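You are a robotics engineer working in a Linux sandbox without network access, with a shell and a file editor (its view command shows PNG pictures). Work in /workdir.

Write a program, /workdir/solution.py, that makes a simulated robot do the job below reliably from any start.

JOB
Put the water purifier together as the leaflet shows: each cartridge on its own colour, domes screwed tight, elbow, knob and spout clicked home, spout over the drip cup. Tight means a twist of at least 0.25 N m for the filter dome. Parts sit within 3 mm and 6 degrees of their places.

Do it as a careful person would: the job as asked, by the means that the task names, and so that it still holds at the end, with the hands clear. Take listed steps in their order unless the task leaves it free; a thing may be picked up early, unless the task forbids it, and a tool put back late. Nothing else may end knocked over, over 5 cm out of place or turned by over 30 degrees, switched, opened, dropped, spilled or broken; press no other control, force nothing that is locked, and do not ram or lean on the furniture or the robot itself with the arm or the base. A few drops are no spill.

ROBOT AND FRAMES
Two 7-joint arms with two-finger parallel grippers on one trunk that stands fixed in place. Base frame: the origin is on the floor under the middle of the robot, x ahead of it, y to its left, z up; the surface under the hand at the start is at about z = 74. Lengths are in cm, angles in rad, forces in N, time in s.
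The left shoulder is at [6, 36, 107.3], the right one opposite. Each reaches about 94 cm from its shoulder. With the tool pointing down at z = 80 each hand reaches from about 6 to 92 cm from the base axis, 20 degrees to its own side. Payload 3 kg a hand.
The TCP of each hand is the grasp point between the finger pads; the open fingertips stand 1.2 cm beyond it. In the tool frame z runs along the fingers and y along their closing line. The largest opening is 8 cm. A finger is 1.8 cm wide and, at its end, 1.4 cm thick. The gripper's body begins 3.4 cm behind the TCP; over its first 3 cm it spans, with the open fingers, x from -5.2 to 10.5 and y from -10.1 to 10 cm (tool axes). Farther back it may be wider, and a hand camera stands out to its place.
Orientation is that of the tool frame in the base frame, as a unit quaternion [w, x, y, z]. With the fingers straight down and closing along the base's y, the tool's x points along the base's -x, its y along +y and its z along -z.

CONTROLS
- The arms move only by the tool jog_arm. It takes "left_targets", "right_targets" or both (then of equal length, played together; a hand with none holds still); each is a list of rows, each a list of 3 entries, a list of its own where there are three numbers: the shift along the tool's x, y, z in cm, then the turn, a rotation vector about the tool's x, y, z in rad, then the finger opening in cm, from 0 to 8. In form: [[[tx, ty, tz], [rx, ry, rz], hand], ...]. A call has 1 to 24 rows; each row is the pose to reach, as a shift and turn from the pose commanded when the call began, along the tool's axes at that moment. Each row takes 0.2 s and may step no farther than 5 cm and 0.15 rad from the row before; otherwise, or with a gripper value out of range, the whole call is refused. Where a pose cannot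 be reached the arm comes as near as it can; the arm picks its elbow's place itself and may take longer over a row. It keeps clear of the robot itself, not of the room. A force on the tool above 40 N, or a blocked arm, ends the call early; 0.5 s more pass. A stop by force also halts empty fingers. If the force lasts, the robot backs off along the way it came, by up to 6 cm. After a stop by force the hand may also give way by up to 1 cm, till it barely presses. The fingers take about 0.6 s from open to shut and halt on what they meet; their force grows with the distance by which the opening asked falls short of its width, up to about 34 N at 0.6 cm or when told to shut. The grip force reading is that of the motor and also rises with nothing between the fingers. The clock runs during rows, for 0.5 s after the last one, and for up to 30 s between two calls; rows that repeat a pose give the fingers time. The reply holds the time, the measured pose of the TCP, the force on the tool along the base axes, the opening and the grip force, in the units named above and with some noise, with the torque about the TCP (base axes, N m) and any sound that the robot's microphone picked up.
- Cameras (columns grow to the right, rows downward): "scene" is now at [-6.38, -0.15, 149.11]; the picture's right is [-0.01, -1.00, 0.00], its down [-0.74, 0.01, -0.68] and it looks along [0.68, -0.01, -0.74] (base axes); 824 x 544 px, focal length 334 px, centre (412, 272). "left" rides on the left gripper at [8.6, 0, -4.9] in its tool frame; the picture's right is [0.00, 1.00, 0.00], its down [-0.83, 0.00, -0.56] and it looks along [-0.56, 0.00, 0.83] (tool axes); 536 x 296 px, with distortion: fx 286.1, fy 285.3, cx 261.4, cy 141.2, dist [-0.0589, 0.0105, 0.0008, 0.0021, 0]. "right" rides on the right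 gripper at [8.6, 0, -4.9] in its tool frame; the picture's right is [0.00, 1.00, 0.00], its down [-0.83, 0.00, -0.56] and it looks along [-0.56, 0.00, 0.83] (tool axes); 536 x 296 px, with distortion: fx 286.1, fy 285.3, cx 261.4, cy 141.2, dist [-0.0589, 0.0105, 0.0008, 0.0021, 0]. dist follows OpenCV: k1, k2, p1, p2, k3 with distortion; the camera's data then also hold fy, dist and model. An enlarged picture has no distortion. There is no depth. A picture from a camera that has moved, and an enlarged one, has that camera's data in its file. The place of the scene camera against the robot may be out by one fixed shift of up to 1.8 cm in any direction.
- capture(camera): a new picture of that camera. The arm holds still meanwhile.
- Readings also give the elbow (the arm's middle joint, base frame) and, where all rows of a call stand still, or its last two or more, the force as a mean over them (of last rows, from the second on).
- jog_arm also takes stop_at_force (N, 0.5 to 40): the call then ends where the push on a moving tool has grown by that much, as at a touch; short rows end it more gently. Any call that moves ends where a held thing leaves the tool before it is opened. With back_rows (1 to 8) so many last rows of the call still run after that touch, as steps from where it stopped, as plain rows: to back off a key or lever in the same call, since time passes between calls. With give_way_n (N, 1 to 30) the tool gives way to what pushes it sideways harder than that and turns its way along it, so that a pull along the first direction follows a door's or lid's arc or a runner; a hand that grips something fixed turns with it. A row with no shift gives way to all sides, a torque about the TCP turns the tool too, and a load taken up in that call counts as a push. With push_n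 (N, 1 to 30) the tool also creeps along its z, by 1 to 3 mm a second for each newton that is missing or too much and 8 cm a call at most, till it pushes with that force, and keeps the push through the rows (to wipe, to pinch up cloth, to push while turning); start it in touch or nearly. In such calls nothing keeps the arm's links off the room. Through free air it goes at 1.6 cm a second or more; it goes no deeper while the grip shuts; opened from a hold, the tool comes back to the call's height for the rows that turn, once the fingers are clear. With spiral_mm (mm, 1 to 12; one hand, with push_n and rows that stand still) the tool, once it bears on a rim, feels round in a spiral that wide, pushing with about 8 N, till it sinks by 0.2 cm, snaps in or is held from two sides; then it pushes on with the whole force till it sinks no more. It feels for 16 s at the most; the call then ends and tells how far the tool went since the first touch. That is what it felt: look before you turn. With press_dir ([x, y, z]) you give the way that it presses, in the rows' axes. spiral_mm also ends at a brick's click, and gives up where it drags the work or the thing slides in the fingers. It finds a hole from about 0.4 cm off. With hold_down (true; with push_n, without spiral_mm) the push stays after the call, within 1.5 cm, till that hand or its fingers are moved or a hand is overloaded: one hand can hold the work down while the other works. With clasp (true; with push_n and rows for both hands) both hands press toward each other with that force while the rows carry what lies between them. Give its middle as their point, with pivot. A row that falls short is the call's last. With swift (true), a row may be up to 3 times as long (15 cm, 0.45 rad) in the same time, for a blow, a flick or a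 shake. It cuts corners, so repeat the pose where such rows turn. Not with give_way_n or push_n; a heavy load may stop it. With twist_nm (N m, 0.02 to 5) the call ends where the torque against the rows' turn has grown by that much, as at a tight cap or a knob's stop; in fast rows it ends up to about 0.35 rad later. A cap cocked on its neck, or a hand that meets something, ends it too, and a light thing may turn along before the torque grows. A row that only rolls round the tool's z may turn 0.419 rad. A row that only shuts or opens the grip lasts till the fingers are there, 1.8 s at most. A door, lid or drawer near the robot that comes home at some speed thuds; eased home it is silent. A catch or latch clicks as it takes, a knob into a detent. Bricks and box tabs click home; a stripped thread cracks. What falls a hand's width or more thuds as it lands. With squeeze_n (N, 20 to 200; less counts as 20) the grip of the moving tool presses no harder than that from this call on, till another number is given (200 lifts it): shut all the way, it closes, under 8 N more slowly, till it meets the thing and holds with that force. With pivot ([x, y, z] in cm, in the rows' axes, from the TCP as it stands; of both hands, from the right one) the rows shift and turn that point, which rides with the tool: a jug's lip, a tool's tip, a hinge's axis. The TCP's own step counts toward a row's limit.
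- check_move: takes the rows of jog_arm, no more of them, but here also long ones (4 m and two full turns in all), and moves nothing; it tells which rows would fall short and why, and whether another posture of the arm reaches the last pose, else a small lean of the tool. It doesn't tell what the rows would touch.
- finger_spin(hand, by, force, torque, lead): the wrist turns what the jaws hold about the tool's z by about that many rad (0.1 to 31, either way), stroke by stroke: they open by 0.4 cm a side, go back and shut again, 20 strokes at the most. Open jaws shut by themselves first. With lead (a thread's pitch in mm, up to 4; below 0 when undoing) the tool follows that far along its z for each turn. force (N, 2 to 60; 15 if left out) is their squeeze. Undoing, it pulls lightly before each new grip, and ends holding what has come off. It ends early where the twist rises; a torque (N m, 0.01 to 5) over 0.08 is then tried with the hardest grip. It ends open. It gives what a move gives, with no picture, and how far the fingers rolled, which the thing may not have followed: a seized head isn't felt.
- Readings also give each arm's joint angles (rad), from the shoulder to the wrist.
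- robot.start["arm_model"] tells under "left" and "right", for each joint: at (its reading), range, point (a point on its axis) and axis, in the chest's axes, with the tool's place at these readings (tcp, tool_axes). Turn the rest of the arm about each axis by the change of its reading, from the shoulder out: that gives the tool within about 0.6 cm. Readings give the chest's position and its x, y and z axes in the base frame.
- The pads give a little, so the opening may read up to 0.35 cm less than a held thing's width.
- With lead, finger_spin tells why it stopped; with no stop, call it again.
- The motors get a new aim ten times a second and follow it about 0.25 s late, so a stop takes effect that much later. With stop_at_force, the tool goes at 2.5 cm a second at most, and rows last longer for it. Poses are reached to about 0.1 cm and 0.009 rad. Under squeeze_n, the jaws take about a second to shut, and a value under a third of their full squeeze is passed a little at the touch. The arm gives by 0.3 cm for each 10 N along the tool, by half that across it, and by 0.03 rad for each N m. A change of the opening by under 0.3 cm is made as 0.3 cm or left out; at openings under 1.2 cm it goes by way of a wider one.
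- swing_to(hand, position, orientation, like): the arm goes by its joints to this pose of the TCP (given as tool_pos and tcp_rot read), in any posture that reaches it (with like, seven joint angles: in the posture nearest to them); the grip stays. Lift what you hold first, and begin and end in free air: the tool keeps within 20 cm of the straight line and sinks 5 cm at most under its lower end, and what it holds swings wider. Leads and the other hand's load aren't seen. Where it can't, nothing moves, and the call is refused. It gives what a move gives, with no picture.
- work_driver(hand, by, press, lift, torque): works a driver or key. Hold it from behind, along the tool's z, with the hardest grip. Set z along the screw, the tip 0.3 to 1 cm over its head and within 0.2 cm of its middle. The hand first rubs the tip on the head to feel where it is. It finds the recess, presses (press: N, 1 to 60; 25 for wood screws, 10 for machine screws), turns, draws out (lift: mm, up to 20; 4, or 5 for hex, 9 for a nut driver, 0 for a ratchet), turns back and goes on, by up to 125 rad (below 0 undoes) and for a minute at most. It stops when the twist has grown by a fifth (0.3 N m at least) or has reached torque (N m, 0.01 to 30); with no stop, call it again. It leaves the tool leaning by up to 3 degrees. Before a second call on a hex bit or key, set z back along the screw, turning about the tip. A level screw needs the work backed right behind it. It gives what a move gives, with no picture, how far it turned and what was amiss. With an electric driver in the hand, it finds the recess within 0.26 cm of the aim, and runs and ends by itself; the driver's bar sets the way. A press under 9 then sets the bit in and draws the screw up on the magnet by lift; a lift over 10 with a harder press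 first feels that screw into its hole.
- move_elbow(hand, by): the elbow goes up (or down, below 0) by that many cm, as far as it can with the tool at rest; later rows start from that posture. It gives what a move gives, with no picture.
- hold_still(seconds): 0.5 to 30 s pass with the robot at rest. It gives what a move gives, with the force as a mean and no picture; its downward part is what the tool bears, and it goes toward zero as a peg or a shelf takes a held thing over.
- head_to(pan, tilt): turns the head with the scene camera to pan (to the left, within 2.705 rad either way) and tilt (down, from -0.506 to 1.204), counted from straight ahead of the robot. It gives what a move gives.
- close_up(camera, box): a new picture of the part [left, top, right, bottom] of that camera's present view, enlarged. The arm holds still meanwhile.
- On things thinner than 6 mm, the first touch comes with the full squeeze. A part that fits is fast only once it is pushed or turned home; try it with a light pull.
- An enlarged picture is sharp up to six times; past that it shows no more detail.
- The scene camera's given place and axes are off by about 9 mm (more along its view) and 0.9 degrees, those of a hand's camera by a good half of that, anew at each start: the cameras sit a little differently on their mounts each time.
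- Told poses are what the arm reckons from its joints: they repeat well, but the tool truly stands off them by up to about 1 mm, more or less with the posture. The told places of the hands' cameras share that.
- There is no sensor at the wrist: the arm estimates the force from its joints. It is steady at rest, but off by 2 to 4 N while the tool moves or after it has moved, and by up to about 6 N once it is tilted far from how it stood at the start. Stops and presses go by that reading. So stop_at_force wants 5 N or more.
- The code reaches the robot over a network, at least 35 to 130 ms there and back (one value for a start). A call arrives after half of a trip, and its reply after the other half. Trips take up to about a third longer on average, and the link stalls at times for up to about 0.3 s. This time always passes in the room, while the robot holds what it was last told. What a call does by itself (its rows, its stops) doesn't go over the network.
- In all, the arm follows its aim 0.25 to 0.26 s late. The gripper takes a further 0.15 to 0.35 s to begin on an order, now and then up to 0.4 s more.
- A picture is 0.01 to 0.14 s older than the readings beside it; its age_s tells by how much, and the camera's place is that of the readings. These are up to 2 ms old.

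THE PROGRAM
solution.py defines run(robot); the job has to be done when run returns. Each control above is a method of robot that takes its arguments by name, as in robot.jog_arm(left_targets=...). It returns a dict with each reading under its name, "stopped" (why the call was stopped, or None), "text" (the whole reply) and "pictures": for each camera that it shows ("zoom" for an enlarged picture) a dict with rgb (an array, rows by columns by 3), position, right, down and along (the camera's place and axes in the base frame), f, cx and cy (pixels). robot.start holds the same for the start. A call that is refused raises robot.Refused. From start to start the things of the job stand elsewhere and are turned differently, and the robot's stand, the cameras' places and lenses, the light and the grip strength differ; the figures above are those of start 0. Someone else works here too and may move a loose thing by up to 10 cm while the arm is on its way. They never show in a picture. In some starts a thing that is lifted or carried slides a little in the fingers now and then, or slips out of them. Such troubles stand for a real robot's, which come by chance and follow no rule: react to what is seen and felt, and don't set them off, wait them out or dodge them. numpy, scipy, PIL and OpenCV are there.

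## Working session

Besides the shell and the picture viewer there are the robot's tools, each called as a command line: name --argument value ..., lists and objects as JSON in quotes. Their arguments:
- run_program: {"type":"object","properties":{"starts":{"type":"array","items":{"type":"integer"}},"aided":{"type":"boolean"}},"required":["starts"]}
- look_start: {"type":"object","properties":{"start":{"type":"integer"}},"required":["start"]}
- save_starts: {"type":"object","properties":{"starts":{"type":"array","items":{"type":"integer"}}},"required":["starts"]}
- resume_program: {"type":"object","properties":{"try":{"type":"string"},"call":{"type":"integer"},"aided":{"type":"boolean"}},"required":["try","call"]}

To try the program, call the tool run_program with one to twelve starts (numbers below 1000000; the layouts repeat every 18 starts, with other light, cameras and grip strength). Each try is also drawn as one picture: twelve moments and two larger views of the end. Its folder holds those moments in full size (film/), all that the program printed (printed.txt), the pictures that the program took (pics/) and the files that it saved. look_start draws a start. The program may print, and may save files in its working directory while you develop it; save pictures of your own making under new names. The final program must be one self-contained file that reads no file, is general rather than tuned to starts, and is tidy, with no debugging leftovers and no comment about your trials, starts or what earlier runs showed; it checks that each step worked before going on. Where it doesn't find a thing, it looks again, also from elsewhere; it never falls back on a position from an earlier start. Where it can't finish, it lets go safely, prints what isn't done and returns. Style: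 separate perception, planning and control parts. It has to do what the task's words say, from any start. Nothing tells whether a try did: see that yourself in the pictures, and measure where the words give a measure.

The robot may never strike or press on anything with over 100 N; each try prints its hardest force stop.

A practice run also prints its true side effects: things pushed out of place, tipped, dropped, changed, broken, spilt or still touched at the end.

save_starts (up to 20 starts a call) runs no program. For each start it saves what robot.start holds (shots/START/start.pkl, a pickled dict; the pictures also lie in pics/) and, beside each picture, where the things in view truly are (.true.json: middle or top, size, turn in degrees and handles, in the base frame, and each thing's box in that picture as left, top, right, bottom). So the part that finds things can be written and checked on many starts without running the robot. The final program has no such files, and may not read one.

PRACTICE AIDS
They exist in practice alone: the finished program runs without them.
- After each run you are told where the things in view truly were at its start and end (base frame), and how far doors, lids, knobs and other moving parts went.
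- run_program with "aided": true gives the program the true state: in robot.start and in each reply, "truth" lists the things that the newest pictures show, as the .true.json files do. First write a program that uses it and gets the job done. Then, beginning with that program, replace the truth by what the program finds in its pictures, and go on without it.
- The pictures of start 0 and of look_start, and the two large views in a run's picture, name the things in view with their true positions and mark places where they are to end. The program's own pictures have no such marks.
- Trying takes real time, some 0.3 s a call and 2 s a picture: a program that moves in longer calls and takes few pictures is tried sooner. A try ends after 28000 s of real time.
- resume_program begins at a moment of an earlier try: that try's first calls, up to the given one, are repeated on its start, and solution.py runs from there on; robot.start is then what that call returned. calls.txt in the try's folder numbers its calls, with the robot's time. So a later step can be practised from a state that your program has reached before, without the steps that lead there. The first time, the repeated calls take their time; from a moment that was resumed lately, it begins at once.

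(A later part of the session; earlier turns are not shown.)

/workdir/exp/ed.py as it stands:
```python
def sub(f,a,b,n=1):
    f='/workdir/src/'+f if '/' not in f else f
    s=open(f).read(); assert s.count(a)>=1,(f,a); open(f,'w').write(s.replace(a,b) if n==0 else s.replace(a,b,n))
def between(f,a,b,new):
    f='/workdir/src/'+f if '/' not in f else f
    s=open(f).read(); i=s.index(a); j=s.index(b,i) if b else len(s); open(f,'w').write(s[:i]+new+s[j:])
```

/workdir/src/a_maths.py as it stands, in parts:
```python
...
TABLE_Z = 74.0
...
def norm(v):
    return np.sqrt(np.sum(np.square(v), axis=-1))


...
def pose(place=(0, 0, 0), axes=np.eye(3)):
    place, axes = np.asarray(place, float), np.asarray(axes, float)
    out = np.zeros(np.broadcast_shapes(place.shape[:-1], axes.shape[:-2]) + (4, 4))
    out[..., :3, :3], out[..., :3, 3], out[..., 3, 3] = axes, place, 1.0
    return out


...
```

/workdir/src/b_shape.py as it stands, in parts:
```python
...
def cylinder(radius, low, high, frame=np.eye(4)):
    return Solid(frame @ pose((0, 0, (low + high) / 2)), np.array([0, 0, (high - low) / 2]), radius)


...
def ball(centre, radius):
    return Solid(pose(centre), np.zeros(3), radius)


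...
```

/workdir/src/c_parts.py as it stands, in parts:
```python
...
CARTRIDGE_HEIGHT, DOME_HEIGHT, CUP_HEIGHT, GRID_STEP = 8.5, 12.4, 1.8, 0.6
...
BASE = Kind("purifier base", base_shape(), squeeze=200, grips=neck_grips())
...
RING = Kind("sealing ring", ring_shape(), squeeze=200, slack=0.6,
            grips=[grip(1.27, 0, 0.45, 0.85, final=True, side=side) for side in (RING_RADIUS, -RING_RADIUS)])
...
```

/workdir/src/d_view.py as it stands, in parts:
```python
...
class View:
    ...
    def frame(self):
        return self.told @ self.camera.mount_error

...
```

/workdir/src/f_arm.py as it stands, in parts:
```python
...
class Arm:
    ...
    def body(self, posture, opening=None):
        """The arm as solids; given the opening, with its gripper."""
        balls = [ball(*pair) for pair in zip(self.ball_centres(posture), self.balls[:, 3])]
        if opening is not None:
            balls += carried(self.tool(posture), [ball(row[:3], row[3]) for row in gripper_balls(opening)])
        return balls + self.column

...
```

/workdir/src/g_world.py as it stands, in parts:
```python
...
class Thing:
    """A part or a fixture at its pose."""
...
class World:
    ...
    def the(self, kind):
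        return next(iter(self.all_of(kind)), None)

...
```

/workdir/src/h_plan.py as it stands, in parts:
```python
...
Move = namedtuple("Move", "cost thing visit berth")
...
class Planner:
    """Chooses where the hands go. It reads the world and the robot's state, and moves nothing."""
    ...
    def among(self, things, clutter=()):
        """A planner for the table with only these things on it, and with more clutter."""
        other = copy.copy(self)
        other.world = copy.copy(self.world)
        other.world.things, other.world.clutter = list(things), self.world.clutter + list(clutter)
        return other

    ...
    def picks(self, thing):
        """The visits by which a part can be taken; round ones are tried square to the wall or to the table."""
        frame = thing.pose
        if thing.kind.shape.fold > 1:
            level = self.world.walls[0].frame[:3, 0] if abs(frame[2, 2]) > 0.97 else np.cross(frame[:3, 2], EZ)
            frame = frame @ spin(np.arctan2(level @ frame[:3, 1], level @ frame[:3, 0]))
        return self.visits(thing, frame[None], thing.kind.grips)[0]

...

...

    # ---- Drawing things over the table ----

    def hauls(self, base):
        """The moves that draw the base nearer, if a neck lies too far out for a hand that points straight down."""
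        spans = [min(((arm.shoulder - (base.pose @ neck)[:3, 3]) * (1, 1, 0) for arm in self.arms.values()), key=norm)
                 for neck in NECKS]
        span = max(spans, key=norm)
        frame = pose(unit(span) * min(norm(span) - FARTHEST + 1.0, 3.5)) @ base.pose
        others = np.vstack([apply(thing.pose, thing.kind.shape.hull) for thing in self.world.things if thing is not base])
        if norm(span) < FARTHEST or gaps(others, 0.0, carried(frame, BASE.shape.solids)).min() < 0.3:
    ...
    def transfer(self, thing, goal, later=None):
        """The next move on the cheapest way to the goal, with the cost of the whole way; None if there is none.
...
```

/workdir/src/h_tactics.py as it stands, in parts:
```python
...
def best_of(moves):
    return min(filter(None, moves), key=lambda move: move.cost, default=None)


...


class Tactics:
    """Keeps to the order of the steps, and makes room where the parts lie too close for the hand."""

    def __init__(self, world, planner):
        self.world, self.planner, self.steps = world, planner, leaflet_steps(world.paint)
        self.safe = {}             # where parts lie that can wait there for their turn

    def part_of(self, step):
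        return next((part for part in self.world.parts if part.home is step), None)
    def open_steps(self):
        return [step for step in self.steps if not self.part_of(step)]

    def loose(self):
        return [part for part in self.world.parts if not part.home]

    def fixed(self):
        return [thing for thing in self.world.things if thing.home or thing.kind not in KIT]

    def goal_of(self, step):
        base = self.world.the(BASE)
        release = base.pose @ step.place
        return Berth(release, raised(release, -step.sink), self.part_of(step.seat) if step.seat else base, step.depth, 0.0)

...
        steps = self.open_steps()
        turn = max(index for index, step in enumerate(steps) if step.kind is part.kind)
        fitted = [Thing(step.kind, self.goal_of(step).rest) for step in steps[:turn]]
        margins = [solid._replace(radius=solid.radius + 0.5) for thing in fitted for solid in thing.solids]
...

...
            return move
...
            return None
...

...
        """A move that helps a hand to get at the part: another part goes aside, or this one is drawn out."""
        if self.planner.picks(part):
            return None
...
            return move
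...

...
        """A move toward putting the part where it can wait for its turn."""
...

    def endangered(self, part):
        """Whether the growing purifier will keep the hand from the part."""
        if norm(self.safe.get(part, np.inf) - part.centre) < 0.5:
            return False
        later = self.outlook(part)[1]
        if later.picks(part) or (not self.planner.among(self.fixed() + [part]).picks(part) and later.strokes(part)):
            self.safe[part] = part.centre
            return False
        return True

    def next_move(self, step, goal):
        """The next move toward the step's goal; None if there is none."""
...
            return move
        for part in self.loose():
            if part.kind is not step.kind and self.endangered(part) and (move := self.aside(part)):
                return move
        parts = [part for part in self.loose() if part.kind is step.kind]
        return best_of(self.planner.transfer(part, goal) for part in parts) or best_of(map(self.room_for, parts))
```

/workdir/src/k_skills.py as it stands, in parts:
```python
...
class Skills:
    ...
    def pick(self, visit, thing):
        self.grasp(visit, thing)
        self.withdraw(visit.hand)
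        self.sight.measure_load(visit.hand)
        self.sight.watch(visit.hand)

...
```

```bash
cd /workdir/exp; export OMP_NUM_THREADS=1 OPENBLAS_NUM_THREADS=1; python3 - <<'E'
from ed import *
between('h_tactics.py','    def outlook','    def endangered','''    def outlook(self, part, reserved=()):
        """The part's goal, and a planner for the time when its turn comes that keeps off the reserved places."""
        steps = self.open_steps()
        turn = max(index for index, step in enumerate(steps) if step.kind is part.kind)
        fitted = [Thing(step.kind, self.goal_of(step).rest) for step in steps[:turn]]
        margins = [solid._replace(radius=solid.radius + 0.5) for thing in fitted for solid in thing.solids]
        return self.goal_of(steps[turn]), self.planner.among(self.fixed() + fitted + [part], [*margins, *reserved])

    def clearing(self, part, options, pinned=(), reserved=()):
        """The best of a planner's options for the part, or else a move that takes a loose part out of their way."""
        kept, blockers = self.fixed() + [part, *pinned], []
        if move := best_of(options(self.planner, part)):
            return move
        wanted = best_of(options(self.planner.among(kept), part))
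        if not wanted or len(pinned) > 1:
            return None
        others = [other for other in self.loose() if other not in kept and norm(other.centre - part.centre) < 35]
        for other in sorted(others, key=lambda other: (bool(self.planner.picks(other)), -norm(other.centre - part.centre))):
            move = best_of(options(self.planner.among(kept + [other]), part))
            (kept if move else blockers).append(other)
            wanted = move or wanted
        reserved = [*reserved, *self.planner.footprint(wanted)]
        return dearer(best_of(self.aside(other, (*pinned, part), reserved) for other in blockers), 8 * len(blockers))

    def room_for(self, part, pinned=(), reserved=()):
        """A move that helps a hand to get at the part: another part goes aside, or this one is drawn out."""
        if self.planner.picks(part):
            return None
        move = self.clearing(part, Planner.lifts, pinned, reserved)
        if move and move.cost < 30:
            return move
        return best_of([move, dearer(self.clearing(part, Planner.strokes, pinned, reserved), 20)])

    def aside(self, part, pinned=(), reserved=()):
        """A move toward putting the part where it can wait for its turn."""
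        return self.planner.transfer(part, *self.outlook(part, reserved)) or self.room_for(part, pinned, reserved)

''')
sub('h_tactics.py','''class Tactics:''','''def dearer(move, extra):
    return move and move._replace(cost=move.cost + extra)


class Tactics:''')
between('h_tactics.py','        base = self.world.the(BASE)\n        if step.kind is RING','        for part in self.loose():\n            if part.kind is not','''        if step.kind is RING and (move := self.clearing(self.world.the(BASE), Planner.hauls)):
            return move
''')
sub('h_plan.py','''    # ---- Drawing things over the table ----
''','''    def lifts(self, thing):
        return [Move(pick.cost, thing, pick, None) for pick in self.picks(thing)]

    def footprint(self, move):
        """Low discs on the table that cover where the part lies and where the arm comes down to it."""
        balls = self.arms[move.visit.hand].body(move.visit.posture, 8.0) + [ball(move.thing.centre, move.thing.kind.shape.size + 3)]
        return [cylinder(each.radius + 2, 0, 1.5, pose((*each.frame[:2, 3], TABLE_Z))) for each in balls
                if each.frame[2, 3] - each.radius < TABLE_Z + DOME_HEIGHT + 4 and each.radius > 1.5 and not each.half[2]]

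    # ---- Drawing things over the table ----
''')
E
V=1 timeout 150 python3 p1.py "[8]" | head -50
```

```text
4 sealing ring | stopper [62. -8. 75.] [43. 30. 75.] 14 False
4 sealing ring | purifier base [73.  4. 77.] [71.  3. 74.] 2 False
35 sealing ring | sealing ring [53.  5. 76.] [73. 13. 77.] 3 False
64 sealing ring | sealing ring [55. -2. 76.] [75.  4. 77.] 2 False
92 sealing ring | sealing ring [51. 12. 76.] [77. -6. 77.] 3 False
122 white cartridge | white cartridge [62. 22. 78.] [73. 13. 79.] 1 False
128 black cartridge | filter dome [ 78. -18.  80.] [59. 21. 74.] 23 False
136 black cartridge | drip cup [ 90. -15.  75.] [ 87. -14.  74.] 28 True
136 black cartridge | black cartridge [53. 26. 78.] [75.  4. 79.] 2 False
136 orange cartridge | orange cartridge [52. 37. 78.] [77. -6. 79.] 2 False
137 stopper | stopper [43. 30. 75.] [73. 13. 87.] 2 False
137 stopper | stopper [56. -9. 77.] [75.  4. 87.] 2 False
137 stopper | stopper [ 73. -29.  75.] [77. -6. 87.] 5 False
140 filter dome | filter dome [59. 21. 80.] [73. 13. 77.] 1 False
142 filter dome | filter dome [ 69. -19.  80.] [51. 36. 74.] 6 False
143 filter dome | filter dome [51. 36. 80.] [75.  4. 77.] 2 False
144 filter dome | filter dome [ 82. -29.  77.] [ 83. -24.  77.] 17 False
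144 filter dome | filter dome [ 76. -24.  77.] [ 76. -24.  74.] 8 False
144 filter dome | filter dome [ 76. -24.  80.] [77. -6. 77.] 2 False
145 knob | knob [ 49. -17.  75.] [64.  6. 77.] 2 False
146 hose elbow | hose elbow [45. 20. 75.] [56. -9. 76.] 12 False
146 hose elbow | hose elbow [ 56. -10.  77.] [63. 13. 78.] 2 False
147 drip cup | drip cup [ 87. -14.  75.] [66. -2. 77.] 5 False
147 drip grid | drip grid [ 61. -34.  75.] [66. -2. 78.] 3 False
149 spout | spout [66. 36. 75.] [50. 34. 76.] 12 False
```

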